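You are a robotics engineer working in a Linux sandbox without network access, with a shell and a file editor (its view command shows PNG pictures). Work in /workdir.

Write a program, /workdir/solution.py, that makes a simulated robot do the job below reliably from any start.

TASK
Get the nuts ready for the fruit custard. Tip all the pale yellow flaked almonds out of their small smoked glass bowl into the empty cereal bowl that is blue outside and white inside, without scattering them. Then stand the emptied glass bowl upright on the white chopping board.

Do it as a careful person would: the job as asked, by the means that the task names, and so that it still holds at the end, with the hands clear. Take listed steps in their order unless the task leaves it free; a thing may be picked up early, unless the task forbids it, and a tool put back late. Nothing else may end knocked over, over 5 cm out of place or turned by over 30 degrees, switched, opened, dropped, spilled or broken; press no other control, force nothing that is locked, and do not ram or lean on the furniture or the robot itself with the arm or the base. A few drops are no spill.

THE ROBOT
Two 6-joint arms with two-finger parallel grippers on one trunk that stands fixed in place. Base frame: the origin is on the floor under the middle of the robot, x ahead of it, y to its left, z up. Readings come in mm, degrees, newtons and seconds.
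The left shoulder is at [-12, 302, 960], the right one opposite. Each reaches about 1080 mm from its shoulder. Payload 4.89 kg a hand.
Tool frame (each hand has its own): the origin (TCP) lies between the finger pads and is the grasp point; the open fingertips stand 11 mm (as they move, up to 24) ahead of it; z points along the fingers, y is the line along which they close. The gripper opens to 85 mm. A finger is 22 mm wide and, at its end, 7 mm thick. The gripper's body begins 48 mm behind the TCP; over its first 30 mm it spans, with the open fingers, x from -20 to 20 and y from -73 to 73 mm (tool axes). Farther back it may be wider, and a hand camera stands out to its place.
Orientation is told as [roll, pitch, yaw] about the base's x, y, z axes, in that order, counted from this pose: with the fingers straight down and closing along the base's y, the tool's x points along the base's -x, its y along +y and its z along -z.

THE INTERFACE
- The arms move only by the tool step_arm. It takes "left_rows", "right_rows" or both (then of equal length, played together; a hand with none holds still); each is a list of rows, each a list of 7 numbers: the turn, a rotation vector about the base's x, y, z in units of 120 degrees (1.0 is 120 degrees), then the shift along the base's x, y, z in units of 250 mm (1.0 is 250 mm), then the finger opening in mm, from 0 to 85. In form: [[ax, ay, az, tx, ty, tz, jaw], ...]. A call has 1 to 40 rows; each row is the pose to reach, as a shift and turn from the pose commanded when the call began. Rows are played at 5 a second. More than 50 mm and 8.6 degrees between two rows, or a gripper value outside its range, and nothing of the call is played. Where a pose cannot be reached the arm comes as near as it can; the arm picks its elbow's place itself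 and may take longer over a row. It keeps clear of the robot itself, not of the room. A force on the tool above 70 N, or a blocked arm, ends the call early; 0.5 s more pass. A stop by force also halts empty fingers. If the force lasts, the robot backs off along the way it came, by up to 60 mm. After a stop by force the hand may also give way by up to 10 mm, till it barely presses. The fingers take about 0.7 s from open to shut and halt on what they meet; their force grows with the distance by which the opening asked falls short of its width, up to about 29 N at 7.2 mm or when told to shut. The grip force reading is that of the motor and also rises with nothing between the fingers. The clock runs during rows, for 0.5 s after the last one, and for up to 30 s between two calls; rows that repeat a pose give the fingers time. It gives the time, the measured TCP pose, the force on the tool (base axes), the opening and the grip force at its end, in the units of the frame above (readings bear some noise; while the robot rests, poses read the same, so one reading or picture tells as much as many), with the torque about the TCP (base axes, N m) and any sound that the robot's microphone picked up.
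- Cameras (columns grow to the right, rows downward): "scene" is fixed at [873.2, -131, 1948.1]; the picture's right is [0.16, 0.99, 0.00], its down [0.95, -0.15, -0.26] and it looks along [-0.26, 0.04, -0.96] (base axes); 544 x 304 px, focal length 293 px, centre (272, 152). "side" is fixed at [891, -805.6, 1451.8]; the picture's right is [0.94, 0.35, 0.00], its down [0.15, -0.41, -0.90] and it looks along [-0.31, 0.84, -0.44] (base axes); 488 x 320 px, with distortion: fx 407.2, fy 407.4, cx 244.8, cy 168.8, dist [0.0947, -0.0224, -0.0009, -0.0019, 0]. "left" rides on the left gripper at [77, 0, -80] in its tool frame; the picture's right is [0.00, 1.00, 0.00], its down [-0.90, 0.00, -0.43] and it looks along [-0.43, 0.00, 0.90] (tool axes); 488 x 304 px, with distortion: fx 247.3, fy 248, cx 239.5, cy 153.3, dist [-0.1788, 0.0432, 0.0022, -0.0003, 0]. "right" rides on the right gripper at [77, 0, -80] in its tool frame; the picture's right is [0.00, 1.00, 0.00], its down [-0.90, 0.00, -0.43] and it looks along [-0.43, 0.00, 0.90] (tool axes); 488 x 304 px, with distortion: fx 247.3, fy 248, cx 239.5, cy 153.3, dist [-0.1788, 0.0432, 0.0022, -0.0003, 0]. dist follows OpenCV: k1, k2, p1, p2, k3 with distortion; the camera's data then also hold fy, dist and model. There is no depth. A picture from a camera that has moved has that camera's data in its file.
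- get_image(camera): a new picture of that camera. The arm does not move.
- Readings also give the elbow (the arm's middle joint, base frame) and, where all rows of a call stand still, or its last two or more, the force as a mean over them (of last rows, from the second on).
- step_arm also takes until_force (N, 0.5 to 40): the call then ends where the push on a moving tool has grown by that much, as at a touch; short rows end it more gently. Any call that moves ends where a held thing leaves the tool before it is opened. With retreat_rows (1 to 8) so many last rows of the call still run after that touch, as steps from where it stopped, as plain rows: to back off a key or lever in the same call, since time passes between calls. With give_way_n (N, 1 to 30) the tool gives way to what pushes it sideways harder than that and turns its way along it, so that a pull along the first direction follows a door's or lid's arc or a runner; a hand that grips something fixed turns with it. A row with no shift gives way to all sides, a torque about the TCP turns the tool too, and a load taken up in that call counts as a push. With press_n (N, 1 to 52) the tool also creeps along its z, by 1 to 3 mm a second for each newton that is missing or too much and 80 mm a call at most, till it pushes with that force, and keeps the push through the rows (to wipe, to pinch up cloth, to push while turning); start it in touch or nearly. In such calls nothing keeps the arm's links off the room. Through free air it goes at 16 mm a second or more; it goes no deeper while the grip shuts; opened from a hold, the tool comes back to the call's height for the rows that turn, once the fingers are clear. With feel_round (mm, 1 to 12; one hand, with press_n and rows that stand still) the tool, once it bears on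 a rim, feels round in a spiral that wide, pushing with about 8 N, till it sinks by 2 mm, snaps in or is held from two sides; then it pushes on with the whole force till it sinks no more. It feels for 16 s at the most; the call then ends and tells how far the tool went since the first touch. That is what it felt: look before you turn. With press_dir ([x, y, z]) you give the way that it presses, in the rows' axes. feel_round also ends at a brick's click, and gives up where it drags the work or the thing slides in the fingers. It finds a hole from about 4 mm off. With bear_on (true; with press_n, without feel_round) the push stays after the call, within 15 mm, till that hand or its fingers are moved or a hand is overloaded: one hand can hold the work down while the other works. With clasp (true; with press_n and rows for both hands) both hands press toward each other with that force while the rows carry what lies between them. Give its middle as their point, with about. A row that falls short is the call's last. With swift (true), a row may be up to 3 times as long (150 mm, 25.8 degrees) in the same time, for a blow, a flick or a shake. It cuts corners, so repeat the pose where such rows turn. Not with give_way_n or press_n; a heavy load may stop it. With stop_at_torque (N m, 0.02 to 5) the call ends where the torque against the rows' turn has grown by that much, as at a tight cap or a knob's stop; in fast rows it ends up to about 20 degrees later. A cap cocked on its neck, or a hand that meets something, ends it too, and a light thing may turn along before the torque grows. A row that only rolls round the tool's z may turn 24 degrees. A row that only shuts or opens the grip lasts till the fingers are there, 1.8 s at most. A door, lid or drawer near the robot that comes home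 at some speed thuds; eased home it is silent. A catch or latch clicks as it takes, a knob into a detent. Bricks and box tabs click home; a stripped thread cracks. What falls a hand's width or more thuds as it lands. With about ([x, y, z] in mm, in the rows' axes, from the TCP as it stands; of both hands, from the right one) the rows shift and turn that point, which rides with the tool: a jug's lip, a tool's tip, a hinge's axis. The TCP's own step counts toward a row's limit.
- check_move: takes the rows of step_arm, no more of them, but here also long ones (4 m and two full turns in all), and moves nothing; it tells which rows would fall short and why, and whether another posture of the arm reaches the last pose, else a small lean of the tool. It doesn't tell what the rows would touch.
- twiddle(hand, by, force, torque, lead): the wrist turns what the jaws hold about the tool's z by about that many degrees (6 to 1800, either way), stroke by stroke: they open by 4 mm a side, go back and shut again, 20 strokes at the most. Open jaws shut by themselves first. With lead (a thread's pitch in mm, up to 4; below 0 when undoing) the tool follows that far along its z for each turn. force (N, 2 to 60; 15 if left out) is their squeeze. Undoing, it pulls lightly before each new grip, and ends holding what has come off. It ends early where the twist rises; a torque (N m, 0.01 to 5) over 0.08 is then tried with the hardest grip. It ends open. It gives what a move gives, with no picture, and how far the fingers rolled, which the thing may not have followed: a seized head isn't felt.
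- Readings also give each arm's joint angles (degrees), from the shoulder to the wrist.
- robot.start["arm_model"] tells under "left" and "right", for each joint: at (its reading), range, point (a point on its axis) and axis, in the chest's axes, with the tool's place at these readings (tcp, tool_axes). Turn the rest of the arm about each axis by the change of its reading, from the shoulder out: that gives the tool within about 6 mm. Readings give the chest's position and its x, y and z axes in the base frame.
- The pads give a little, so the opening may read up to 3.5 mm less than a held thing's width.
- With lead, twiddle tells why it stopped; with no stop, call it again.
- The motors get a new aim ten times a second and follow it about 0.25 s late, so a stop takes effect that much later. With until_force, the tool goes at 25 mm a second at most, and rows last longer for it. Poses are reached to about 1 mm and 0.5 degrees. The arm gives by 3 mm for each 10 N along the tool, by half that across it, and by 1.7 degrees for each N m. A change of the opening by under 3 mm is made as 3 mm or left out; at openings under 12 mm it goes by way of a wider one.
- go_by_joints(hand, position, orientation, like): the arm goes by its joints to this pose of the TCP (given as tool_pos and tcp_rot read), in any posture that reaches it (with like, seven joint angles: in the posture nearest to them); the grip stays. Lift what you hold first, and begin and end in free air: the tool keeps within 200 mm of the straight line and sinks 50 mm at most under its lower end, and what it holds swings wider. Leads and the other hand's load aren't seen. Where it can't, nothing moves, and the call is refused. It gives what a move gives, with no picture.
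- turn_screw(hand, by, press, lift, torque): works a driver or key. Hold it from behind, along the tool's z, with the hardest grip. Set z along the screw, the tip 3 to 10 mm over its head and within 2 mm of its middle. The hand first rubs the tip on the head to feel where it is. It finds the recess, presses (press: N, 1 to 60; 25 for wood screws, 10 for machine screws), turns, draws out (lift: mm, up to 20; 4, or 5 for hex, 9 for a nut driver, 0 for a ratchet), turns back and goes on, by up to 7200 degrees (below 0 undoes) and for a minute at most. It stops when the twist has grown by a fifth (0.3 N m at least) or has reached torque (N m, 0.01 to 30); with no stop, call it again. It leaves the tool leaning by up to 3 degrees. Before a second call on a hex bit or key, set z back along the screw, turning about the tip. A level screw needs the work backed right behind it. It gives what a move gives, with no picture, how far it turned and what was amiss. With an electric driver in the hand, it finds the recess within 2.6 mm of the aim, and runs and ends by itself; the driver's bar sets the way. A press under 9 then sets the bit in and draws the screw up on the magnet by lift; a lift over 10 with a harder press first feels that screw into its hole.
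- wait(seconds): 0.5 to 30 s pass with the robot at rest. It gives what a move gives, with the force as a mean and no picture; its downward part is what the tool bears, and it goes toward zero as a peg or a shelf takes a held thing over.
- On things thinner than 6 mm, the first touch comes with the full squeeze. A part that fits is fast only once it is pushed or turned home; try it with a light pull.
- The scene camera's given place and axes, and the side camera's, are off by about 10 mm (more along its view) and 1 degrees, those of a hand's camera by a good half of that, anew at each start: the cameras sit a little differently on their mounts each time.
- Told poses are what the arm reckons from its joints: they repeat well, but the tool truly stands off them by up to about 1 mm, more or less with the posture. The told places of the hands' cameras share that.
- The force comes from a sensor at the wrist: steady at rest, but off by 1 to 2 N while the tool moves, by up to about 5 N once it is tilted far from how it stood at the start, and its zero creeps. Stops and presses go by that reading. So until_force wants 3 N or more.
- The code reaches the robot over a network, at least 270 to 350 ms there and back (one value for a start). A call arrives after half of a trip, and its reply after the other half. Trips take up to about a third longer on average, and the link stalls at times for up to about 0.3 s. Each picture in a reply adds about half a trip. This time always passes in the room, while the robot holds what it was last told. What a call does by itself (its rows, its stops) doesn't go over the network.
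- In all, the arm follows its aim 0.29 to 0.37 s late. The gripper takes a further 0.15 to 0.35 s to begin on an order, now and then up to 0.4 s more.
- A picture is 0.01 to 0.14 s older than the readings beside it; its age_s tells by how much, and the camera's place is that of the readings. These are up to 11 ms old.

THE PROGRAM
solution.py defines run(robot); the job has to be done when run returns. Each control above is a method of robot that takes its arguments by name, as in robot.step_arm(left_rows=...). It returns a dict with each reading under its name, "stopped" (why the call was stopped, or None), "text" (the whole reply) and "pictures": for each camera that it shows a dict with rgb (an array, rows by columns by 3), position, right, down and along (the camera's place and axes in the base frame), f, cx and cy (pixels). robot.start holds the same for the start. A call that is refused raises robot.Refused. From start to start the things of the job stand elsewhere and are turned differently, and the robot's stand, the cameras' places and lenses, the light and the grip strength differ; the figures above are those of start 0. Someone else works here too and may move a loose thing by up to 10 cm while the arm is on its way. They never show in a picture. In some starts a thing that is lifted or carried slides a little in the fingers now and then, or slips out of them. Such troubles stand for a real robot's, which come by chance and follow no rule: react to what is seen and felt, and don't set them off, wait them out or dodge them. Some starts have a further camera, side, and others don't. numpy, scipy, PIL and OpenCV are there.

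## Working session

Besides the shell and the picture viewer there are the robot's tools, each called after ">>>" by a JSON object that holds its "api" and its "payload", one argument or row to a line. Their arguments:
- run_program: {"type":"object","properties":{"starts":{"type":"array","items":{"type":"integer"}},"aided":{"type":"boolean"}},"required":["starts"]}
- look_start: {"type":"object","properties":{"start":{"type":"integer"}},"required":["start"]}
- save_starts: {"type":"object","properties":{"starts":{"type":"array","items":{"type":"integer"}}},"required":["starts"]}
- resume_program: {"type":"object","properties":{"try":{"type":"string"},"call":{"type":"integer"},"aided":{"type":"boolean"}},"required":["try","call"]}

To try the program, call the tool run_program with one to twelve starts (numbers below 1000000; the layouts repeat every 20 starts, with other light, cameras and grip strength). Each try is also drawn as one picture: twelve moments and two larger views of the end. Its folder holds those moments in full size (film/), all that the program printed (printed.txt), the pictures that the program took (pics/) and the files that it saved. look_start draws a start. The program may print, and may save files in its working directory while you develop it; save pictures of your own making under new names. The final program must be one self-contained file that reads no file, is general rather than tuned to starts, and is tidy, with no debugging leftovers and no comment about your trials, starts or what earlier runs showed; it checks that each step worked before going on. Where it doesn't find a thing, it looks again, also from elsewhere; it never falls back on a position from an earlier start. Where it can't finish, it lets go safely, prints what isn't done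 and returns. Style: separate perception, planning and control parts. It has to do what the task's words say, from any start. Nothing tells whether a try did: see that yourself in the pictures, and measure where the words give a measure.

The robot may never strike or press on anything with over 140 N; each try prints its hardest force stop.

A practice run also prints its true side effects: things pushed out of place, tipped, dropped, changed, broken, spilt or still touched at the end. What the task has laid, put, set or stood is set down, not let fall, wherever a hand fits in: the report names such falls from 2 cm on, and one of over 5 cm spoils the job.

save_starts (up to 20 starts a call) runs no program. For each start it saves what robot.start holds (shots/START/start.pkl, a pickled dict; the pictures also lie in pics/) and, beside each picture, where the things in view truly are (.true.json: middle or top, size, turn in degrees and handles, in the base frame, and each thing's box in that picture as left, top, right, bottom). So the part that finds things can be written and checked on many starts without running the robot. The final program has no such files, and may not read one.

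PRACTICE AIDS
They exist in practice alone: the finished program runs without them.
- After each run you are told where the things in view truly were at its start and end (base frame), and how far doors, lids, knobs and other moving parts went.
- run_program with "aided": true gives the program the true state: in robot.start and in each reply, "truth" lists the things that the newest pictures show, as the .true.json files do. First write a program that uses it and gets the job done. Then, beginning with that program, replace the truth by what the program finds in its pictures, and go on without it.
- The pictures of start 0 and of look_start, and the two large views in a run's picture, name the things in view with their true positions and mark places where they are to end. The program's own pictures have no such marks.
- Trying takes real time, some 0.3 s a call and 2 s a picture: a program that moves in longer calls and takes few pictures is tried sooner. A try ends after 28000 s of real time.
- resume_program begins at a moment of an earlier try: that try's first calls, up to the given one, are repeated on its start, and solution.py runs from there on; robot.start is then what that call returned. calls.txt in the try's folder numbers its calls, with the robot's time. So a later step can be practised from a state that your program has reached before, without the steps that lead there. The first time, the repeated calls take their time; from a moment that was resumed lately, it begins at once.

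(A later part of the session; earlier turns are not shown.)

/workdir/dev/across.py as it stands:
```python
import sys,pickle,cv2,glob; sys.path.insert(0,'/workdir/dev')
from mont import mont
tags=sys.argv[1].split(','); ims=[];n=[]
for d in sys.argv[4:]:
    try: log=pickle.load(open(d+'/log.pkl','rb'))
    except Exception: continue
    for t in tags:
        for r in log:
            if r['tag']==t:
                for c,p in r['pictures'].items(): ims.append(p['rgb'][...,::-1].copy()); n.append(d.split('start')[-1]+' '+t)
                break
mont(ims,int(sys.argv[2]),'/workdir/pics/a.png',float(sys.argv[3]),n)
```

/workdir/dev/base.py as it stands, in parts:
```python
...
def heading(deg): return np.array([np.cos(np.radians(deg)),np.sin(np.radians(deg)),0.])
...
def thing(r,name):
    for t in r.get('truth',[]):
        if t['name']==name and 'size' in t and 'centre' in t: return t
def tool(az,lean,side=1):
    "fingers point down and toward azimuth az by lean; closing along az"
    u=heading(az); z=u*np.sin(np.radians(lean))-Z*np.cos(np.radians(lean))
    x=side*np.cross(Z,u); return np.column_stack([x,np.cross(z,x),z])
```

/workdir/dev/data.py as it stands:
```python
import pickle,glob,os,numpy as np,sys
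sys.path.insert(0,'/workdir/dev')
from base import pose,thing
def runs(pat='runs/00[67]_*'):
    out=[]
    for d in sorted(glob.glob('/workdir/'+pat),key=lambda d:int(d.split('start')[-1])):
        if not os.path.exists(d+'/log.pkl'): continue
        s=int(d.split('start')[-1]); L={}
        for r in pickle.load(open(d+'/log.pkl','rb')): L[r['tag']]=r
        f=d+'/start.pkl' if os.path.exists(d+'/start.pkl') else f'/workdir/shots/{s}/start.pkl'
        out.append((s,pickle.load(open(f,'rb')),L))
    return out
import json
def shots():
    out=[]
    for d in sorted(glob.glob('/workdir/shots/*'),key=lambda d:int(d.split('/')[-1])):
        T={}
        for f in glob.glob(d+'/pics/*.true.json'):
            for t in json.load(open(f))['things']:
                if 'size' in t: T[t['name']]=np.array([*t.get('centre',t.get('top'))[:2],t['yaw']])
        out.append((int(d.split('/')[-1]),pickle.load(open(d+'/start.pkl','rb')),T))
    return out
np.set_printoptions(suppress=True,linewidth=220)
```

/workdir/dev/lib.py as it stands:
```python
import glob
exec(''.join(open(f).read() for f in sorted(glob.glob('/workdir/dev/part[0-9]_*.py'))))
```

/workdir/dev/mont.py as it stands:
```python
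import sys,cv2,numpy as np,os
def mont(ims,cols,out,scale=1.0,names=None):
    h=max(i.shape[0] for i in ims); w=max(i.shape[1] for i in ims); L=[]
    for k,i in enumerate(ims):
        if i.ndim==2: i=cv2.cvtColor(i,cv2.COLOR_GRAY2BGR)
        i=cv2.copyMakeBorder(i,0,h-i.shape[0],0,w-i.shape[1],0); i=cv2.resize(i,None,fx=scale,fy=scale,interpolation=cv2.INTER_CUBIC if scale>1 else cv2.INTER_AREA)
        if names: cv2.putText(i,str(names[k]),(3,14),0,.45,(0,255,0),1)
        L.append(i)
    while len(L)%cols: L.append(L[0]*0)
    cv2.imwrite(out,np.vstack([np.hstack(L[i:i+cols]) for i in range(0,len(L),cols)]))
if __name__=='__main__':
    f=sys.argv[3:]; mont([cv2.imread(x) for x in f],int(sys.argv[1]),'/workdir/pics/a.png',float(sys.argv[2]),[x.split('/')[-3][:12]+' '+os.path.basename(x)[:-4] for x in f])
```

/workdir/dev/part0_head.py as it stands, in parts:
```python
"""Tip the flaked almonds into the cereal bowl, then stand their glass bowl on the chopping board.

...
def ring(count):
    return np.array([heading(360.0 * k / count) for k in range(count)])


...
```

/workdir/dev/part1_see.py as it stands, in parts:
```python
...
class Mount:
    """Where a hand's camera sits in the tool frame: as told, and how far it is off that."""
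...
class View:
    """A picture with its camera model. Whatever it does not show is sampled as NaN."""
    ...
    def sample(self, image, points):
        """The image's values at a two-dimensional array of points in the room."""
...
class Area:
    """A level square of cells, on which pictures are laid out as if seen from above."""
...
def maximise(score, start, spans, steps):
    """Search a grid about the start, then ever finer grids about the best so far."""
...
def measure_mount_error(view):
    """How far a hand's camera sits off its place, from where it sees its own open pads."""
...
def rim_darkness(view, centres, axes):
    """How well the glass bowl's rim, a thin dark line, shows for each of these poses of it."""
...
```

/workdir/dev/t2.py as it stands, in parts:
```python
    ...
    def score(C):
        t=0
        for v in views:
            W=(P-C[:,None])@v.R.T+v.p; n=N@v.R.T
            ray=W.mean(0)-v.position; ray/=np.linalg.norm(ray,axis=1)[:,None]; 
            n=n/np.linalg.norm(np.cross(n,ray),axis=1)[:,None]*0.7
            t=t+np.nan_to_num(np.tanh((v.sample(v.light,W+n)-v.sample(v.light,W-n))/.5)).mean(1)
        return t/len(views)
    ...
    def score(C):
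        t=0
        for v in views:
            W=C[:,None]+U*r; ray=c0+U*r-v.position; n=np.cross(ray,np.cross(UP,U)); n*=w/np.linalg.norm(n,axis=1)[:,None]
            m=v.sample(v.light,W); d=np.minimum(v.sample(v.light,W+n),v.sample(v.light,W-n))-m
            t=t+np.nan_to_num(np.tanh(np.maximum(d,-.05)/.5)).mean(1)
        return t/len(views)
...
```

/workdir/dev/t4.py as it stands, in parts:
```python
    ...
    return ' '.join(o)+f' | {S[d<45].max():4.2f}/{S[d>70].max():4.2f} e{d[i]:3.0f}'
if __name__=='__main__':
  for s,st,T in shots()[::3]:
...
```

```bash
cd /workdir && cat > dev/t5.py <<'E'
from data import *; from lib import *; import time
import lib
from base import tool
R0=tool(15,17,-1); hold0=Pose(R0.T@(heading(15)*51+UP*5),R0.T)
def fit(view,hold):
    axes=view.tool.axes@hold.axes
    p,q=maximise(lambda P: rim_darkness(view,view.tool.point+P@view.tool.axes.T,axes),hold.point+[0,0,8],(6,4,18),(2,2,2))
    return Pose(p,hold.axes),q
E=[]
for s,st,L in runs():
    m=Mount(st,'right'); m.error=measure_mount_error(View(st['pictures']['right'],m))
    o=[]
    t0=time.time()
    for t in ('shut','lifted','carry','over','t40','t124','back','board','down'):
        r=L[t]; v=View(r['pictures']['right'],m,r['arm']['right_opening'])
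        h,q=fit(v,hold0)
        g=thing(r,'smoked glass bowl')
        c=h.point-26.5*h.axes[:,2]
        true=v.tool.axes.T@(np.array(g['centre'])-v.tool.point) if g else c*np.nan
        e=c-true; E.append(e)
        o.append(f'{q:.2f} {e[0]:3.0f}{e[1]:3.0f}{e[2]:3.0f} ({true[2]-35:2.0f})')
    print(f'{s:2d}',' |'.join(o),round(time.time()-t0,1))
print(np.nanpercentile(E,[0,5,50,95,100],axis=0).round(1))
E
cd dev && python3 t5.py
```

```text
 1 0.28  -1 -0  2 ( 5) |0.28   1  3 -3 ( 4) |0.29   0  2 -1 ( 4) |0.27   2  2 -3 ( 5) |0.32   3  5 -6 ( 4) |0.30   2  5 -7 ( 3) |0.27   3  2 -2 ( 4) |0.23   1  3 -2 ( 4) |0.28   1  2 -1 ( 4) 0.6
 2 0.30  -2 -1  6 ( 6) |0.29  -2 -2  6 ( 5) |0.25  -3 -3 10 ( 5) |0.27   0  1  4 ( 7) |0.31   0 -1  6 ( 7) |0.32   3  3  4 ( 5) |0.30  -0 -1  7 (18) |0.24   1  2 -1 (17) |0.30   0  2  3 (17) 0.5
 3 0.30   1  2  0 ( 5) |0.31   1  2  1 ( 5) |0.27   2  1  4 (13) |0.35   1 -0  6 (17) |0.37   1  1  1 (17) |0.43   1  2  2 (15) |0.32   1  2 -2 (18) |0.34   1  2 -1 (18) |0.34   2  3 -6 (21) 0.5
 4 0.25  -1  3 -2 ( 5) |0.29  -0  2  1 ( 5) |0.24  -1  1  4 ( 4) |0.27   1  4 -6 ( 5) |0.32   2  3 -0 ( 6) |0.29   1 -0  5 ( 5) |0.27   2  3 -3 ( 6) |0.28  -1  1  2 (12) |0.31  -0  2  2 (14) 0.5
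 5 0.30   0  1 -0 ( 5) |0.31   1  3 -1 ( 4) |0.28   1  1  1 ( 4) |0.30   1  0  2 ( 4) |0.33   1  3 -1 ( 4) |0.30   2  2  1 ( 3) |0.30   0  0  2 ( 5) |0.25  -1 -1  6 ( 4) |0.30   0 -0  3 ( 4) 0.5
 6 0.30   0  2  1 ( 5) |0.32   1  2  2 ( 5) |0.26   1  1  4 ( 4) |0.25   1  0  5 (10) |0.34   1  2  1 (10) |0.35   3  4  1 ( 9) |0.26   2  3 -0 ( 9) |0.28  -1 -0 13 (10) |0.32  -0  0  9 (10) 0.5
 7 0.29  -1  0  4 ( 5) |0.27  -2 -3 10 ( 4) |0.30  -0  1  3 ( 4) |0.30   0  1  2 ( 4) |0.33   2  2 -1 ( 4) |0.30   1  4 -4 ( 5) |0.30   1  1  1 ( 5) |0.26  -2 -1 11 ( 5) |0.28   1  1  2 ( 4) 0.5
 8 0.30  -1 -1  5 ( 5) |0.31  -1  1  2 ( 5) |0.32  -1  1  3 ( 5) |0.31   1  3 -5 ( 6) |0.33   1  1 -1 ( 5) |0.31   1  3 -2 ( 4) |0.31   0  2 -3 ( 5) |0.27  -1 -1  6 ( 5) |0.30   0  4 -3 ( 5) 0.5
 9 0.29   0 -1  5 ( 4) |0.29   0 -0  8 (10) |0.26  -1 -3 12 ( 9) |0.27   1  1  2 ( 8) |0.34   1  2  3 ( 9) |0.32   1  2  5 ( 7) |0.28   1  0  4 (12) |0.23  -1 -2 11 (19) |0.29   0 -0  6 (18) 0.5
11 0.29   0  2  3 ( 4) |0.29   0  2  3 ( 5) |0.27   0  1  3 ( 4) |0.29   1  1  2 ( 4) |0.34   2  2  0 ( 5) |0.30   2  4 -1 ( 5) |0.27   3  4 -1 ( 5) |0.27  -0 -1  4 ( 9) |0.32   0  1  4 ( 8) 0.5
12 0.29  -1  0  5 ( 5) |0.29  -2 -0  6 ( 4) |0.20   4  6-12 ( 5) |0.25   1  2 -1 ( 4) |0.24   1  2  1 ( 4) |0.30   2  3 -1 ( 3) |0.25   1  3 -3 ( 5) |0.27  -4 -3 15 ( 5) |0.28  -2 -0  6 ( 6) 0.5
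13 0.28  -0 -0  7 ( 0) |0.28  -1  3  1 ( 0) |0.21  -0  0  3 ( 4) |0.28   1  2 -1 ( 5) |0.34   1  3 -0 ( 4) |0.29   1  2  0 ( 4) |0.29   1  1  2 ( 8) |0.31  -1  1  4 ( 8) |0.29  -1  1  4 ( 7) 0.5
14 0.29  -2 -3  7 ( 1) |0.29  -3 -3  7 ( 1) |0.24  -3 -3  8 ( 1) |0.29  -1  1  0 ( 0) |0.31  -1  1  1 ( 0) |0.31  -0  2  1 (-1) |0.29  -1  1 -1 ( 1) |0.22  -3 -2  8 ( 1) |0.28  -1  1  0 (-0) 0.5
15 0.24   0  2 -2 ( 1) |0.28   0  1 -1 ( 0) |0.21   2  3 -9 ( 1) |0.28  -0 -1  2 ( 6) |0.32   0 -0  2 ( 5) |0.32   0  1 -2 ( 4) |0.28  -0  0  0 ( 5) |0.25  -2 -4 14 ( 5) |0.28  -0 -0  1 ( 5) 0.5
16 0.31   1  0  5 ( 0) |0.33   2  0  5 ( 1) |0.26   3  1  0 ( 7) |0.28   1 -0  4 ( 7) |0.33   1 -2  8 (10) |0.32   1  2  4 (10) |0.30   1  1  4 (13) |0.28   1 -0 10 (14) |0.33   1  1  4 (17) 0.5
17 0.28  -0  1  4 (-0) |0.31  -0  1  3 (-1) |0.27  -0 -2  9 (-0) |0.28   0  3 -3 ( 0) |0.32   1  1  0 ( 0) |0.30   1  1 -1 (-0) |0.29   1  3 -4 ( 0) |0.29  -1 -2  8 (-0) |0.29  -0 -1  7 (-0) 0.5
18 0.28  -2 -2  8 ( 1) |0.28  -1 -2  9 ( 0) |0.28  -1 -2  8 ( 1) |0.28  -2 -4 10 ( 1) |0.25   1  1  1 ( 1) |0.34   1  1  1 (-0) |0.28  -2 -3 10 ( 0) |0.27  -2 -3 10 ( 1) |0.28  -1 -2  9 ( 0) 0.5
19 0.28   0  2  2 (-0) |0.31  -0  0  6 (-0) |0.27  -0 -0  9 (-0) |0.29   0  1  2 ( 0) |0.34   0 -1  5 ( 0) |0.32   0 -0  6 (-1) |0.30   0  1  3 (-0) |0.29  -0 -0  7 ( 0) |0.31   0 -0  7 (-1) 0.5
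20 0.29   1 -0  2 ( 0) |0.28   1 -1  3 ( 1) |0.20   3  3 -5 ( 1) |0.24   2  3 -2 ( 1) |0.29   2  3 -3 ( 1) |0.29   2  3 -4 ( 1) |0.24   1  2 -1 ( 1) |0.29   1  2  0 ( 1) |0.30   1 -1  3 ( 0) 0.5
21 0.29   1  0  3 (-0) |0.31   1  0  1 ( 0) |0.27   0 -2  8 ( 3) |0.29   2  2 -4 ( 4) |0.32   2  1  0 ( 5) |0.33   1  0  1 ( 4) |0.29   2  4 -6 ( 4) |0.28  -3 -3 14 (11) |0.31   1  0  2 (16) 0.6
22 0.28   1  1  3 (-0) |0.28   1 -1  5 ( 2) |0.26   1  2  2 ( 2) |0.27   2  3 -1 ( 2) |0.33   2  2 -1 ( 2) |0.29   2  4 -5 ( 3) |0.28   2  3 -4 ( 8) |0.29   0 -1  7 (13) |0.30   0 -1  8 (12) 0.5
23 0.29  -1 -3  9 ( 1) |0.30   0  2  0 ( 1) |0.26  -0 -1  8 ( 2) |0.28   2  1  2 ( 2) |0.33   2  2  2 ( 2) |0.32   3  4  1 ( 4) |0.28   2  3 -0 ( 5) |0.29   1  1  6 ( 6) |0.31   1  0  6 ( 6) 0.5
30 0.28   1  2  5 (-0) |0.32   1  2  4 ( 0) |0.23  -1 -2 12 ( 1) |0.27   1 -1  4 ( 1) |0.26   1 -1  4 ( 1) |0.26   1 -0  5 ( 1) |0.26   2  1  1 ( 0) |0.33  -0 -1  7 (-0) |0.30   1  2  2 (-0) 0.5
[[ -3.9  -4.4 -12.3]
 [ -1.9  -2.6  -4.3]
 [  0.6   1.    2.3]
 [  2.5   3.6  10. ]
 [  4.    5.6  15.1]]
```

```bash
cd /workdir && cat > dev/t5.py <<'E'
from data import *; from lib import *; import time
import lib
from base import tool
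R0=tool(15,17,-1); hold0=Pose(R0.T@(heading(15)*52+UP*5),R0.T)
def fit(view,hold):
    axes=view.tool.axes@hold.axes
    p,q=maximise(lambda P: rim_darkness(view,view.tool.point+(hold.point+P*[0,0,1])@view.tool.axes.T,axes),[8],[20],[1])
    return Pose(hold.point+p*[0,0,1],hold.axes),q
E=[];TT=[]
for s,st,L in runs():
    m=Mount(st,'right'); m.error=measure_mount_error(View(st['pictures']['right'],m))
    o=[]
    t0=time.time()
    for t in ('shut','lifted','carry','over','t40','t124','back','board','down'):
        r=L[t]; v=View(r['pictures']['right'],m,r['arm']['right_opening'])
        h,q=fit(v,hold0)
        g=thing(r,'smoked glass bowl')
        c=h.point-26.5*h.axes[:,2]
        true=v.tool.axes.T@(np.array(g['centre'])-v.tool.point) if g else c*np.nan
        e=c-true; E.append(e); TT.append([*true,r['arm']['right_opening']])
        o.append(f'{q:.2f} {e[2]:3.0f} ({true[2]-35:2.0f})')
    print(f'{s:2d}',' |'.join(o),round(time.time()-t0,1))
print(np.nanpercentile(E,[0,5,50,95,100],axis=0).round(1))
TT=np.array(TT)
for lo in range(33,58,3):
    k=(TT[:,2]>=lo)&(TT[:,2]<lo+3)
    if k.any(): print(lo,k.sum(),TT[k].mean(0).round(1),TT[k].std(0).round(1))
E
cd dev && python3 t5.py
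```

```text
 1 0.23   0 ( 5) |0.25   1 ( 4) |0.27   1 ( 4) |0.26   0 ( 5) |0.28   1 ( 4) |0.29   1 ( 3) |0.26   1 ( 4) |0.18   1 ( 4) |0.25   1 ( 4) 0.5
 2 0.18   2 ( 6) |0.23   3 ( 5) |0.19   4 ( 5) |0.27   6 ( 7) |0.30   5 ( 7) |0.29  10 ( 5) |0.28   6 (18) |0.22   6 (17) |0.30   6 (17) 0.5
 3 0.28   4 ( 5) |0.27   5 ( 5) |0.23   8 (13) |0.34   6 (17) |0.33   6 (17) |0.28   8 (15) |0.28   7 (18) |0.31   8 (18) |0.31   8 (21) 0.5
 4 0.18   2 ( 5) |0.19   0 ( 5) |0.18   3 ( 4) |0.19   1 ( 5) |0.30   3 ( 6) |0.28   5 ( 5) |0.24   3 ( 6) |0.23   4 (12) |0.30   4 (14) 0.5
 5 0.23   2 ( 5) |0.23   3 ( 4) |0.23   3 ( 4) |0.28   2 ( 4) |0.31   3 ( 4) |0.29   3 ( 3) |0.27   2 ( 5) |0.22   2 ( 4) |0.23   2 ( 4) 0.5
 6 0.25   4 ( 5) |0.25   5 ( 5) |0.25   5 ( 4) |0.25   5 (10) |0.32   4 (10) |0.26   9 ( 9) |0.26   9 ( 9) |0.21   8 (10) |0.29   8 (10) 0.5
 7 0.23   3 ( 5) |0.21   4 ( 4) |0.27   4 ( 4) |0.27   3 ( 4) |0.29   3 ( 4) |0.27   2 ( 5) |0.27   2 ( 5) |0.18   4 ( 5) |0.26   4 ( 4) 0.5
 8 0.20   2 ( 5) |0.21   1 ( 5) |0.19   2 ( 5) |0.22   1 ( 6) |0.26   1 ( 5) |0.25   2 ( 4) |0.23   1 ( 5) |0.18  -0 ( 5) |0.21   1 ( 5) 0.5
 9 0.18   2 ( 4) |0.19   3 (10) |0.17   3 ( 9) |0.16   4 ( 8) |0.23   4 ( 9) |0.21   5 ( 7) |0.25   6 (12) |0.18   4 (19) |0.26   6 (18) 0.5
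11 0.26   5 ( 4) |0.27   5 ( 5) |0.26   4 ( 4) |0.27   4 ( 4) |0.32   3 ( 5) |0.28  10 ( 5) |0.26  10 ( 5) |0.26   5 ( 9) |0.30   7 ( 8) 0.5
12 0.14   2 ( 5) |0.18   2 ( 4) |0.15   2 ( 5) |0.17   2 ( 4) |0.22   3 ( 4) |0.24   3 ( 3) |0.18   1 ( 5) |0.16   1 ( 5) |0.14   1 ( 6) 0.5
13 0.24   5 ( 0) |0.27   5 ( 0) |0.20   4 ( 4) |0.27   3 ( 5) |0.33   3 ( 4) |0.28   3 ( 4) |0.28   2 ( 8) |0.28   5 ( 8) |0.28   5 ( 7) 0.5
14 0.16  -1 ( 1) |0.18  -0 ( 1) |0.19   0 ( 1) |0.17   2 ( 0) |0.19   2 ( 0) |0.22   3 (-1) |0.19   1 ( 1) |0.18   0 ( 1) |0.17   1 (-0) 0.5
15 0.18   2 ( 1) |0.21   1 ( 0) |0.18   0 ( 1) |0.28   2 ( 6) |0.32   2 ( 5) |0.28   3 ( 4) |0.28   2 ( 5) |0.22   5 ( 5) |0.28   2 ( 5) 0.5
16 0.31   7 ( 0) |0.32   6 ( 1) |0.22  11 ( 7) |0.25  10 ( 7) |0.22   8 (10) |0.22  10 (10) |0.26   9 (13) |0.28  11 (14) |0.30  10 (17) 0.5
17 0.16   3 (-0) |0.18   2 (-1) |0.18   2 (-0) |0.24   2 ( 0) |0.31   1 ( 0) |0.22   1 (-0) |0.24   1 ( 0) |0.17  -0 (-0) |0.16   1 (-0) 0.5
18 0.15   3 ( 1) |0.19   3 ( 0) |0.18   4 ( 1) |0.23   3 ( 1) |0.24   3 ( 1) |0.23   4 (-0) |0.23   4 ( 0) |0.17   2 ( 1) |0.17   3 ( 0) 0.5
19 0.21   6 (-0) |0.24   6 (-0) |0.20   5 (-0) |0.28   4 ( 0) |0.33   5 ( 0) |0.31   5 (-1) |0.28   5 (-0) |0.19   6 ( 0) |0.22   5 (-1) 0.5
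20 0.28   2 ( 0) |0.26   3 ( 1) |0.19   1 ( 1) |0.23   1 ( 1) |0.29   1 ( 1) |0.27   1 ( 1) |0.23   1 ( 1) |0.25   3 ( 1) |0.29   3 ( 0) 0.5
21 0.28   4 (-0) |0.29   3 ( 0) |0.25   6 ( 3) |0.25   5 ( 4) |0.24   3 ( 5) |0.27   4 ( 4) |0.25   4 ( 4) |0.27   7 (11) |0.30   6 (16) 0.5
22 0.26   4 (-0) |0.26   4 ( 2) |0.23   4 ( 2) |0.26   3 ( 2) |0.30   3 ( 2) |0.28   2 ( 3) |0.25   5 ( 8) |0.29   8 (13) |0.30   7 (12) 0.5
23 0.23   4 ( 1) |0.26   5 ( 1) |0.24   7 ( 2) |0.24  10 ( 2) |0.27   7 ( 2) |0.31  11 ( 4) |0.26   9 ( 5) |0.27   9 ( 6) |0.30   7 ( 6) 0.5
30 0.24   6 (-0) |0.26   5 ( 0) |0.23   5 ( 1) |0.26   4 ( 1) |0.25   4 ( 1) |0.25   4 ( 1) |0.26   5 ( 0) |0.27   6 (-0) |0.25   6 (-0) 0.5
[[-1.  -1.7 -0.8]
 [-0.5 -1.3  0.5]
 [ 0.5 -0.2  3.6]
 [ 1.5  0.8  9.2]
 [ 2.3  1.3 10.9]]
33 56 [ -0.6 -43.2  35.2   4.7] [0.6 0.5 0.5 0.2]
36 30 [ -0.5 -43.2  37.4   4.4] [0.6 0.6 1.1 0.3]
39 79 [ -0.5 -43.4  39.8   4.4] [0.5 0.5 0.6 0.3]
42 16 [ -0.7 -43.3  43.6   4.2] [0.9 0.8 0.8 0.2]
45 9 [ -0.2 -43.1  46.2   4.1] [0.6 0.7 1.  0.2]
48 6 [ -0.1 -43.   49.4   3.7] [0.5 0.8 0.9 0.2]
51 9 [  0.1 -42.7  52.3   3.7] [0.4 0.5 0.6 0.1]
54 2 [ -0.4 -42.5  55.1   3.6] [0.4 0.8 0.8 0.1]
```

```bash
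cd /workdir && cat > dev/t6.py <<'E'
from data import *; from lib import *; import time
def rep(score,v,A,true):
    d=np.linalg.norm(A.points[...,:2]-true[:2],axis=2); S=score(v,A)
    i=np.unravel_index(np.where(d<30,S,-9).argmax(),S.shape); e=A.points[i][:2]-true[:2]
    return f'{S[d<30].max():5.2f}/{S[d>40].max():4.2f} {e[0]:3.0f}{e[1]:3.0f}'
for s,st,L in runs():
    m=Mount(st,'right'); m.error=measure_mount_error(View(st['pictures']['right'],m))
    o=[]; t0=time.time()
    c=np.array(thing(L['cereal'],'cereal bowl')['centre'],float); c[2]=968
    b=np.array(thing(L['board'],'chopping board')['centre'],float); b[2]=912
    V={t:View(r['pictures']['right'],m,r['arm']['right_opening']) for t,r in L.items() if 'right' in r['pictures']}
    for t in ('cereal','carry','over','t40','t80','back','cereal2'):
        o.append(rep(cereal_score,V[t],Area(c,220,2),c))
    t1=time.time()
    o.append('B')
    for t in ('t40','board','end'):
        o.append(rep(board_score,V[t],Area(b,320,4),b))
    print(f'{s:2d}',' |'.join(o),round(t1-t0,1),round(time.time()-t1,1))
E
cd dev && python3 t6.py
```

```text
 1  0.68/0.42  -2 -4 | 0.38/0.26   2 -2 | 0.37/0.40   2  0 | 0.12/0.34   0 -2 |-0.16/0.37   4  2 | 0.59/0.38   4 -2 | 0.74/0.30   0 -2 |B | 0.72/0.48   0 -8 | 0.62/0.70   4  4 | 0.78/0.48   4  0 1.2 2.3
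 2  0.65/0.44   2  4 | 0.26/0.21   0  0 | 0.34/0.37  -4  2 | 0.06/0.31   0  2 | 0.06/0.28   0  2 | 0.47/0.37   0  4 | 0.71/0.43   2  2 |B | 0.65/0.47   0  4 | 0.66/0.56  -4  0 | 0.76/0.44  -4 -4 0.8 1.8
 3  0.30/0.16   2  2 | 0.10/0.28   4  4 | 0.33/0.22   0  2 | 0.10/0.32  -2  2 |-0.19/0.23   0  6 | 0.32/0.30   4  2 | 0.37/0.27   2  4 |B | 0.80/0.51   4 -4 | 0.62/0.55   4 -4 | 0.68/0.49   4  0 0.7 1.7
 4  0.60/0.37   0 -2 | 0.22/0.24   2  0 | 0.34/0.24   4  2 | 0.04/0.25   0  2 |-0.05/0.46   4  2 | 0.38/0.24   4  0 | 0.65/0.27   0 -2 |B | 0.67/0.46  -4-12 | 0.50/0.48   4 -4 | 0.67/0.52   0  4 0.7 2.0
 5  0.55/0.23   2  2 | 0.25/0.26   4  4 | 0.39/0.23   2  4 | 0.08/0.30   0  0 |-0.23/0.27   2  4 | 0.51/0.23   4  2 | 0.60/0.27   2  2 |B | 0.84/0.54   0 -4 | 0.61/0.57   0 12 | 0.73/0.52   0  0 0.7 1.6
 6  0.69/0.35   4  0 | 0.38/0.19   0  2 | 0.44/0.25   0  2 | 0.37/0.20  -2  0 |-0.18/0.32   0  2 | 0.54/0.29   4  2 | 0.76/0.30   4  0 |B | 0.54/0.44   0  0 | 0.68/0.59   0  0 | 0.78/0.49   0  0 0.7 1.6
 7  0.57/0.38   2  2 | 0.27/0.25   4  2 | 0.55/0.26   2  2 |-0.04/0.38  -2  0 |-0.06/0.42   2  6 | 0.67/0.25   4  0 | 0.67/0.29   2  2 |B | 0.54/0.58   0 24 | 0.54/0.61   4 16 | 0.73/0.51   0  0 0.6 1.7
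 8  0.67/0.20   0  0 | 0.34/0.23   2  0 | 0.44/0.28   2  2 | 0.13/0.28   0 -4 |-0.15/0.38   4  6 | 0.64/0.27   4  0 | 0.75/0.28   0  0 |B | 0.73/0.47  -4  0 | 0.58/0.56   4  8 | 0.72/0.50   0  0 0.7 1.7
 9  0.68/0.45   0  2 | 0.36/0.23   0  2 | 0.42/0.31   0  2 | 0.17/0.32  -2  2 |-0.03/0.35   0  4 | 0.52/0.29   2  4 | 0.74/0.39   2  2 |B | 0.47/0.48  -4  4 | 0.66/0.60   0 -4 | 0.73/0.55   0 -4 0.7 1.7
11  0.63/0.29   0  0 | 0.24/0.24   2  2 | 0.30/0.29   2  4 | 0.09/0.32   0  4 |-0.10/0.46   0  8 | 0.41/0.36   4  2 | 0.69/0.35   2  0 |B | 0.82/0.56   4 -8 | 0.66/0.57   0  4 | 0.74/0.47   0  0 0.7 1.7
12  0.56/0.25   2  0 | 0.41/0.30   2  0 | 0.38/0.23   0  0 | 0.24/0.46   0  0 |-0.27/0.45   2  0 | 0.54/0.25   2  0 | 0.64/0.39   2  2 |B | 0.79/0.59  -4 -4 | 0.60/0.53   0  0 | 0.72/0.48   0 -4 0.7 1.6
13  0.64/0.30   0  0 | 0.37/0.26   2  2 | 0.34/0.25   0  2 | 0.05/0.28  -2  0 |-0.08/0.26   0  6 | 0.40/0.25   0  2 | 0.69/0.35   0  0 |B | 0.80/0.57   0  0 | 0.67/0.53   0  4 | 0.73/0.46   0  0 1.2 2.2
14  0.66/0.17   0  0 | 0.38/0.24   2  2 | 0.46/0.26   2  2 | 0.17/0.23   0  2 |-0.19/0.34   2  6 | 0.55/0.28   4  2 | 0.70/0.14   2  0 |B | 0.92/0.67   0  0 | 0.68/0.62   0  4 | 0.81/0.56   0  0 0.7 2.0
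15  0.68/0.28   2 -2 | 0.25/0.24   2 -2 | 0.40/0.30   2 -4 | 0.07/0.38   0  0 |-0.07/0.44  -4 16 | 0.52/0.25   4  0 | 0.76/0.38   2 -2 |B | 0.74/0.52   0 -4 | 0.74/0.61   4  4 | 0.80/0.53   0  0 0.7 1.8
16  0.61/0.22  -2  4 | 0.23/0.34   0  0 | 0.19/0.29  -4  4 | 0.09/0.43  -6  4 |-0.22/0.40  -2  0 | 0.33/0.35  -2  4 | 0.68/0.26   0  4 |B | 0.62/0.44   0  0 | 0.62/0.49   0 -8 | 0.66/0.43  -4 -8 0.7 1.7
17  0.67/0.38   2  0 | 0.16/0.18   2 -2 | 0.44/0.32   2  2 | 0.07/0.19  -2  0 |-0.01/0.40   0  2 | 0.50/0.33   0  2 | 0.75/0.39   2  0 |B | 0.63/0.45  -4 -4 | 0.58/0.56   0  4 | 0.78/0.47   0 -4 0.9 2.1
18  0.65/0.45   2  2 | 0.55/0.20   0  0 | 0.34/0.32  -2  2 | 0.13/0.40  -2  0 |-0.10/0.43   0 -6 | 0.46/0.31   0  2 | 0.73/0.45   4  2 |B | 0.80/0.51   0  4 | 0.60/0.59  -4  4 | 0.74/0.55   0 -4 0.7 1.8
19  0.63/0.23   2  4 | 0.24/0.25   0  2 | 0.41/0.23  -2  4 | 0.18/0.25  -2  2 |-0.17/0.42   2  2 | 0.40/0.26  -2  4 | 0.69/0.38   2  4 |B | 0.67/0.47   0 12 | 0.48/0.48  -4  4 | 0.64/0.51  -4  0 0.8 1.9
20  0.69/0.23   0 -4 | 0.34/0.22   2  0 | 0.46/0.29   0 -2 |-0.04/0.32  -2  0 |-0.09/0.34   2 12 | 0.55/0.30   2  0 | 0.78/0.26   2 -2 |B | 0.72/0.51   0 -8 | 0.55/0.52   0 16 | 0.67/0.42   4  0 0.7 1.9
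21  0.72/0.39   0 -2 | 0.37/0.21   2  0 | 0.43/0.42   0 -2 | 0.23/0.35   0 -4 |-0.21/0.39   2  0 | 0.56/0.43   2  0 | 0.79/0.31   0 -2 |B | 0.69/0.48   0 -8 | 0.72/0.62   4  0 | 0.77/0.43   4  0 0.7 1.9
22  0.65/0.49   0 -2 | 0.31/0.23   2  0 | 0.42/0.37   2  0 |-0.10/0.28   0  0 |-0.00/0.44   2  0 | 0.57/0.36   2  0 | 0.71/0.45   0 -2 |B | 0.61/0.46   4 -4 | 0.67/0.58   4  4 | 0.77/0.44   4  0 0.7 1.7
23  0.60/0.21   0  2 | 0.37/0.26   0  2 | 0.41/0.21   0  2 | 0.13/0.29  -2  2 |-0.05/0.35   0  2 | 0.50/0.27   0  2 | 0.66/0.37   0  2 |B | 0.87/0.51   0  0 | 0.57/0.53   0  4 | 0.76/0.55   0 -4 0.7 2.3
30  0.59/0.31   2  2 | 0.43/0.35   2  0 | 0.19/0.32  -2  2 | 0.19/0.45  -2  0 |-0.12/0.46   2  0 | 0.29/0.24   2  2 | 0.65/0.34   2  2 |B | 0.83/0.62   4 -4 | 0.58/0.55   0  4 | 0.66/0.43   0  0 0.8 1.8
```

```bash
cd /workdir && python3 dev/across.py cereal,carry,over,t40 4 0.95 runs/006_start3 runs/006_start12 runs/007_start16 runs/007_start22 runs/007_start30
```

```text
(no output)
```

View /workdir/pics/a.png

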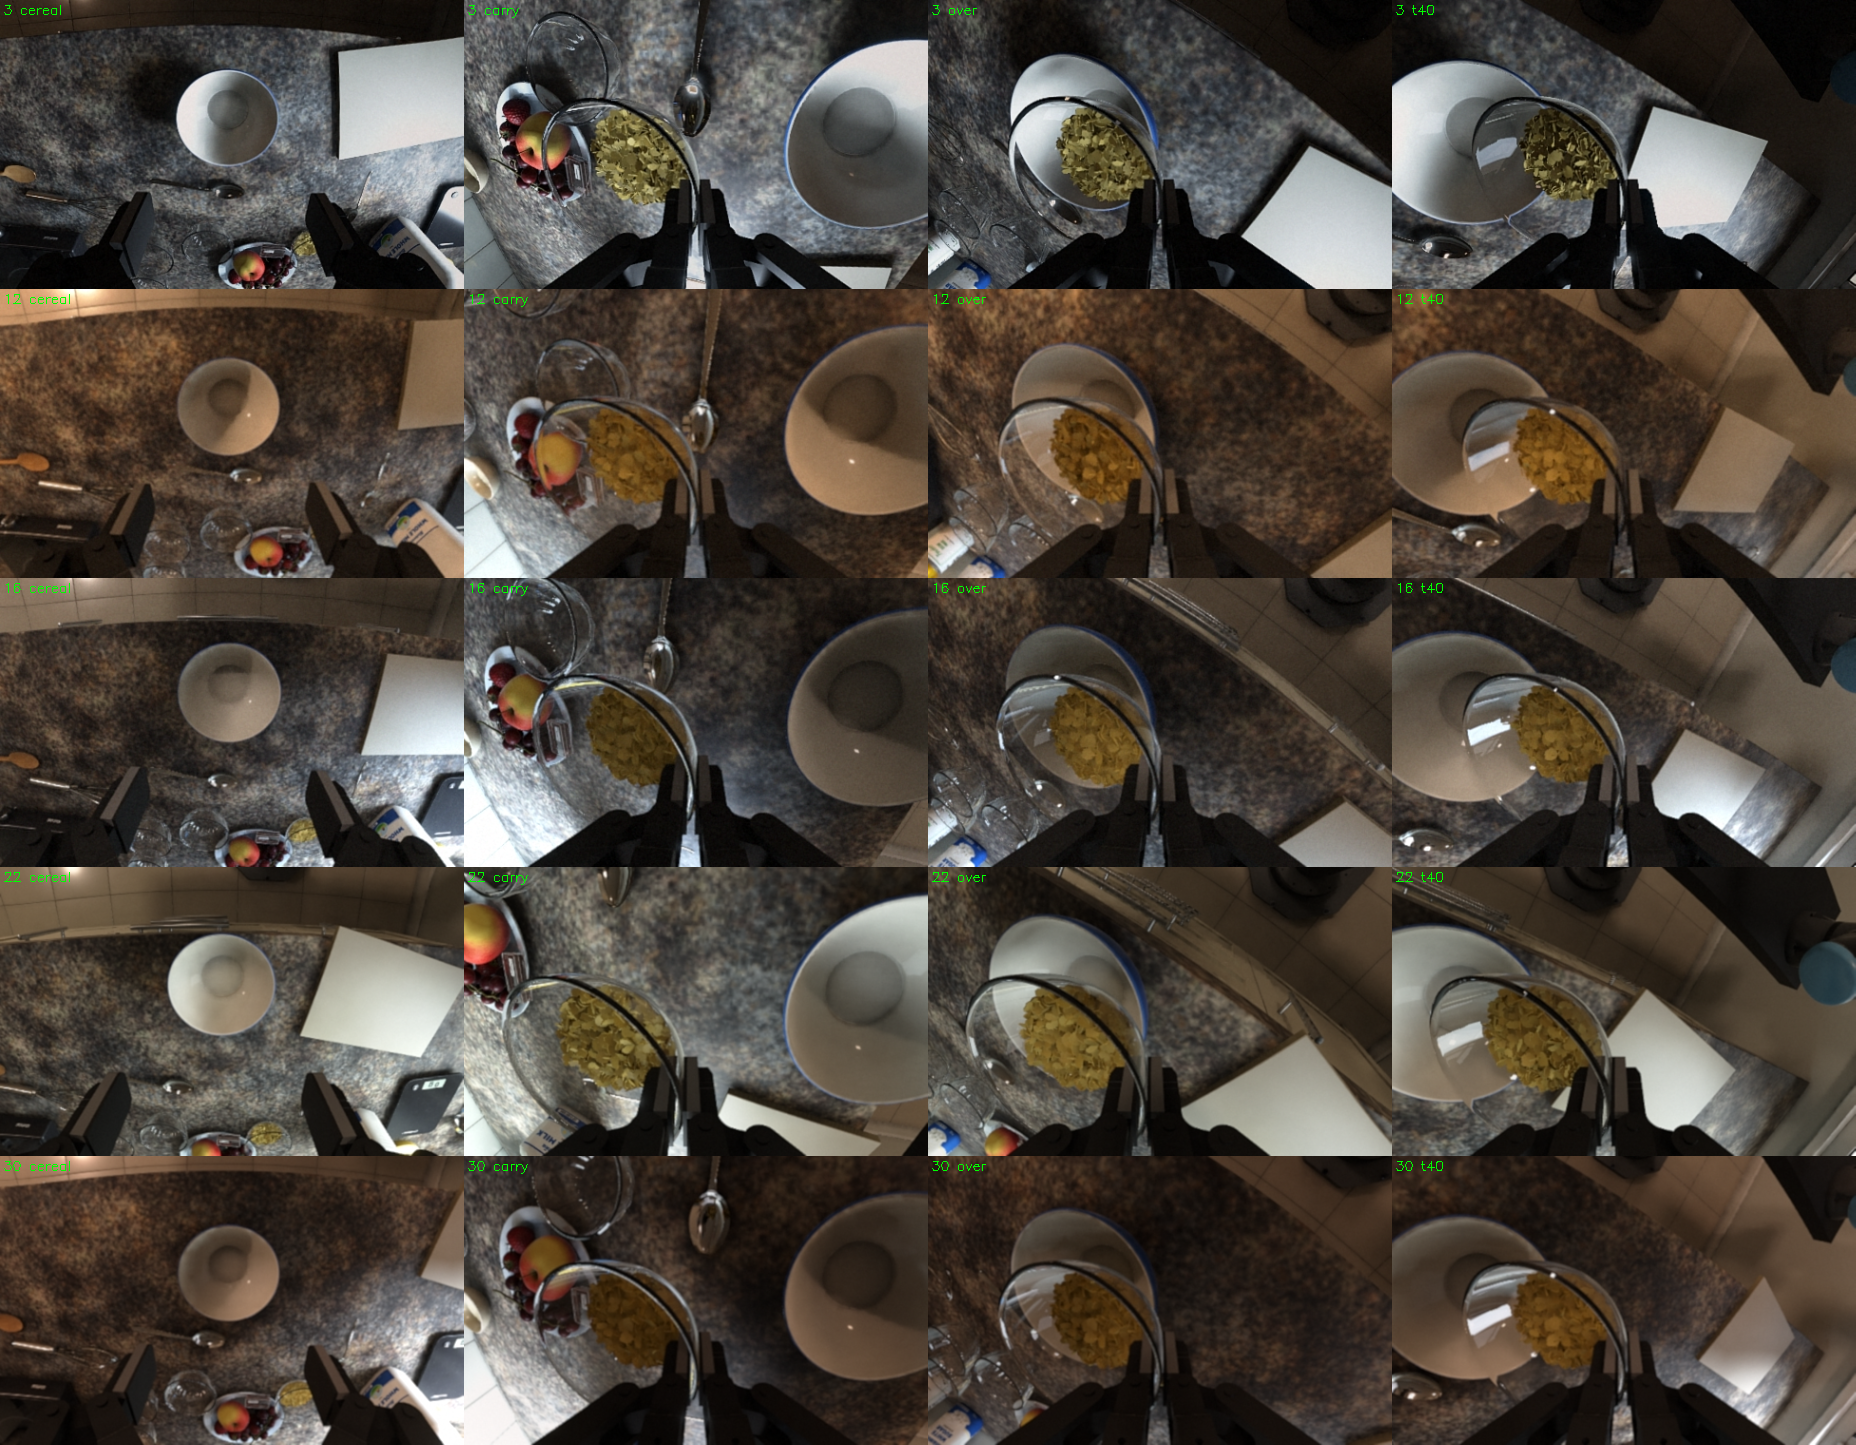

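```bash
cd /workdir && cat > dev/t7.py <<'E'
from data import *; from lib import *; import time,sys
def rim_blueness(view, centres, R=75.0):
    def at(image,r): return view.sample(image, centres[:,None]+ring(72)*r)
    bluer=at(view.blue,R)-np.maximum(at(view.blue,R-4),at(view.blue,R-8))
    inner=at(view.light,R-4)
    plain=np.exp(-((inner-at(view.light,R-8))/0.12)**2)
    darker=inner-at(view.light,R)
    e=np.minimum(np.tanh(bluer/0.1),np.tanh(darker/0.1))
    e=np.clip(e,-0.2,1)*plain
    e[at(view.yellow,R-4)>0.45]=np.nan
    return np.nansum(e,axis=1)/np.maximum(np.isfinite(e).sum(axis=1),0.5*72)
def rep(v,true,R):
    A=Area(true,130,2); P=A.points.reshape(-1,3)
    S=np.concatenate([rim_blueness(v,P[k:k+2000],R) for k in range(0,len(P),2000)])
    d=np.linalg.norm(P[:,:2]-true[:2],axis=1)
    i=np.where(d<30,S,-9).argmax(); e=P[i][:2]-true[:2]
    return S[d<30].max(),S[d>20].max(),e[0],e[1]
if __name__=='__main__':
  A=[]
  for s,st,L in runs():
    m=Mount(st,'right'); m.error=measure_mount_error(View(st['pictures']['right'],m))
    o=[]; t0=time.time()
    c=np.array(thing(L['cereal'],'cereal bowl')['centre'],float); c[2]=968
    V={t:View(r['pictures']['right'],m,r['arm']['right_opening']) for t,r in L.items() if 'right' in r['pictures']}
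    for t in ('cereal','carry','over','t40','t80','back','cereal2'):
        o.append(rep(V[t],c,float(sys.argv[1])))
    A.append(o)
    print(f'{s:2d}',' |'.join('%5.2f/%4.2f %3.0f%3.0f'%x for x in o),round(time.time()-t0,1))
  print(np.mean(A,axis=0).round(2))
E
cd dev && python3 t7.py 75
```

```text
 1  0.52/0.03  -2 -4 | 0.40/0.12   0  0 | 0.26/0.06   0 -2 | 0.33/0.06   0  0 | 0.19/0.08   2  0 | 0.25/0.17   0 -2 | 0.49/0.03  -2 -4 10.4
 2  0.34/0.01  -2  4 | 0.25/0.07   0  0 | 0.22/0.07   0  2 | 0.13/0.09  -2  4 | 0.15/0.08   0  2 | 0.14/0.10   0  2 | 0.45/0.01   0  2 6.7
 3  0.33/0.03   2 -2 | 0.29/0.08   2  2 | 0.41/0.27   0  0 | 0.44/0.08   0  0 | 0.17/0.07   0 -2 | 0.47/0.26   0  0 | 0.36/0.06   0  0 6.4
 4  0.30/0.04   0  0 | 0.34/0.14   0  0 | 0.12/0.09   2  2 | 0.27/0.05   2  0 | 0.16/0.09   2  0 | 0.16/0.18   2  0 | 0.28/0.06   0  0 7.1
 5  0.14/0.01   0  2 | 0.23/0.07   2  2 | 0.21/0.09   0  2 | 0.33/0.06   0  2 | 0.15/0.10   0  2 | 0.22/0.09   0  2 | 0.17/0.03   0  2 7.1
 6  0.54/0.02   2  0 | 0.34/0.04   0  2 | 0.25/0.07  -2  4 | 0.33/0.09  -2  2 | 0.14/0.09   0  4 | 0.24/0.15   0  2 | 0.56/0.02   2  0 7.3
 7  0.30/0.01   2 -2 | 0.25/0.08   0  0 | 0.36/0.14   2  0 | 0.28/0.09   2  0 | 0.11/0.12   0  2 | 0.46/0.20   0  0 | 0.31/0.05   2  0 6.4
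 8  0.48/0.06   0 -2 | 0.51/0.15   0  0 | 0.16/0.11   0 -2 | 0.30/0.07   2  0 | 0.20/0.08   2  0 | 0.21/0.20   2  0 | 0.52/0.08   0 -2 7.1
 9  0.44/0.02   0  2 | 0.30/0.09   0  0 | 0.27/0.07   0  0 | 0.27/0.10   0  2 | 0.19/0.07   0  2 | 0.26/0.15   0  0 | 0.45/0.02   0  2 7.0
11  0.55/0.04   2  0 | 0.40/0.09   0  2 | 0.20/0.14   0  2 | 0.34/0.09   0  2 | 0.17/0.06   0  2 | 0.23/0.15   0  2 | 0.58/0.04   2  0 6.8
12  0.28/0.01  -2 -2 | 0.26/0.06   2  0 | 0.17/0.11   0  2 | 0.14/0.14   0  2 | 0.17/0.17   0  0 | 0.20/0.17   0  2 | 0.32/0.02   0  0 7.2
13  0.36/0.02   0  0 | 0.37/0.06   0  2 | 0.23/0.07   0  0 | 0.29/0.05  -2  4 | 0.17/0.07   0  2 | 0.23/0.09  -2  4 | 0.34/0.04   0  0 6.7
14  0.28/0.03  -2  0 | 0.28/0.13   0  2 | 0.14/0.08   2  2 | 0.23/0.06   2  2 | 0.09/0.10   0  6 | 0.09/0.17   2 -4 | 0.29/0.03   0  2 7.5
15  0.52/0.03   0 -2 | 0.16/0.08   2  0 | 0.27/0.07   2  0 | 0.21/0.06   0  2 | 0.17/0.09   2  0 | 0.25/0.12   2  0 | 0.53/0.05   0 -2 6.7
16  0.46/0.03  -4  4 | 0.20/0.09   0  2 | 0.15/0.10  -4  4 | 0.12/0.06  -6  4 | 0.18/0.07  -4  0 | 0.19/0.18  -4  4 | 0.46/0.04  -2  4 7.4
17  0.59/0.02   0  0 | 0.26/0.08   0  0 | 0.35/0.09   2  0 | 0.27/0.08   0  2 | 0.16/0.07   2  2 | 0.36/0.11   2  0 | 0.55/0.04   0  0 8.2
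18  0.39/-0.00   0  2 | 0.32/0.08   0  0 | 0.25/0.11  -2  4 | 0.06/0.11  -2  4 | 0.17/0.09   0  4 | 0.28/0.07  -2  4 | 0.45/0.01   0  2 7.9
19  0.32/0.05   2  4 | 0.29/0.11   0  2 | 0.20/0.08   0  2 | 0.29/0.09   0  2 | 0.19/0.08   0  2 | 0.16/0.14   0  0 | 0.40/0.08   2  2 7.5
20  0.44/0.04   0 -2 | 0.35/0.09   0  0 | 0.17/0.07   2  0 | 0.15/0.12   2  0 | 0.13/0.11   2  2 | 0.14/0.10   2 -6 | 0.40/0.10   0 -2 6.8
21  0.61/0.03  -2 -2 | 0.25/0.05   0  2 | 0.31/0.11  -2  0 | 0.22/0.07  -2  0 | 0.17/0.07   0 -2 | 0.34/0.11  -2  0 | 0.55/0.03  -2 -2 7.1
22  0.47/0.02   0 -2 | 0.20/0.08   2  2 | 0.27/0.06   0  0 | 0.20/0.07   0 -2 | 0.09/0.09   0 -2 | 0.28/0.11   0  0 | 0.40/0.03   0 -2 7.5
23  0.32/0.02   0  0 | 0.34/0.13   0  2 | 0.19/0.06   0  0 | 0.29/0.07   0  0 | 0.16/0.10  -2  2 | 0.12/0.13  -2  6 | 0.38/0.04   0  2 7.7
30  0.34/0.01  -2 -2 | 0.19/0.07   0  2 | 0.18/0.07   0  2 | 0.12/0.07  -2  2 | 0.13/0.05  -2 -2 | 0.19/0.15   0  2 | 0.38/0.04  -2 -2 7.5
[[ 0.4   0.03 -0.26 -0.17]
 [ 0.29  0.09  0.43  1.04]
 [ 0.23  0.1   0.09  1.04]
 [ 0.24  0.08 -0.35  1.48]
 [ 0.16  0.09  0.17  1.13]
 [ 0.24  0.14  0.    0.78]
 [ 0.42  0.04  0.    0.09]]
```

```bash
cd /workdir && cat > dev/cache.py <<'E'
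from data import *; from lib import *
def load(tags):
    out=[]
    for s,st,L in runs():
        m=Mount(st,'right'); m.error=measure_mount_error(View(st['pictures']['right'],m))
        out.append((s,L,{t:View(L[t]['pictures']['right'],m,L[t]['arm']['right_opening']) for t in tags}))
    return out
E
cat > dev/t8.py <<'E'
from cache import *
from mont import mont
D=load(['cereal','carry','over','t40'])
ims=[]
for s,L,V in D:
    if s not in (5,14,18,30,2,12): continue
    c=np.array(thing(L['cereal'],'cereal bowl')['centre'],float); c[2]=968
    for t,v in V.items():
        P=c+np.array([ring(240)*r for r in np.arange(55,90,.5)])
        b=v.sample(v.blue,P); l=v.sample(v.light,P); y=v.sample(v.yellow,P)
        b=b-np.nanmedian(b[:20]); l=l-np.nanmedian(l[:20])
        ims.append(np.vstack([np.nan_to_num(128+b*250).clip(0,255),np.nan_to_num(128+l*120).clip(0,255)]).astype(np.uint8))
mont(ims,4,'/workdir/pics/a.png',1.7)
E
cd dev && python3 t8.py
```

```text
(no output)
```

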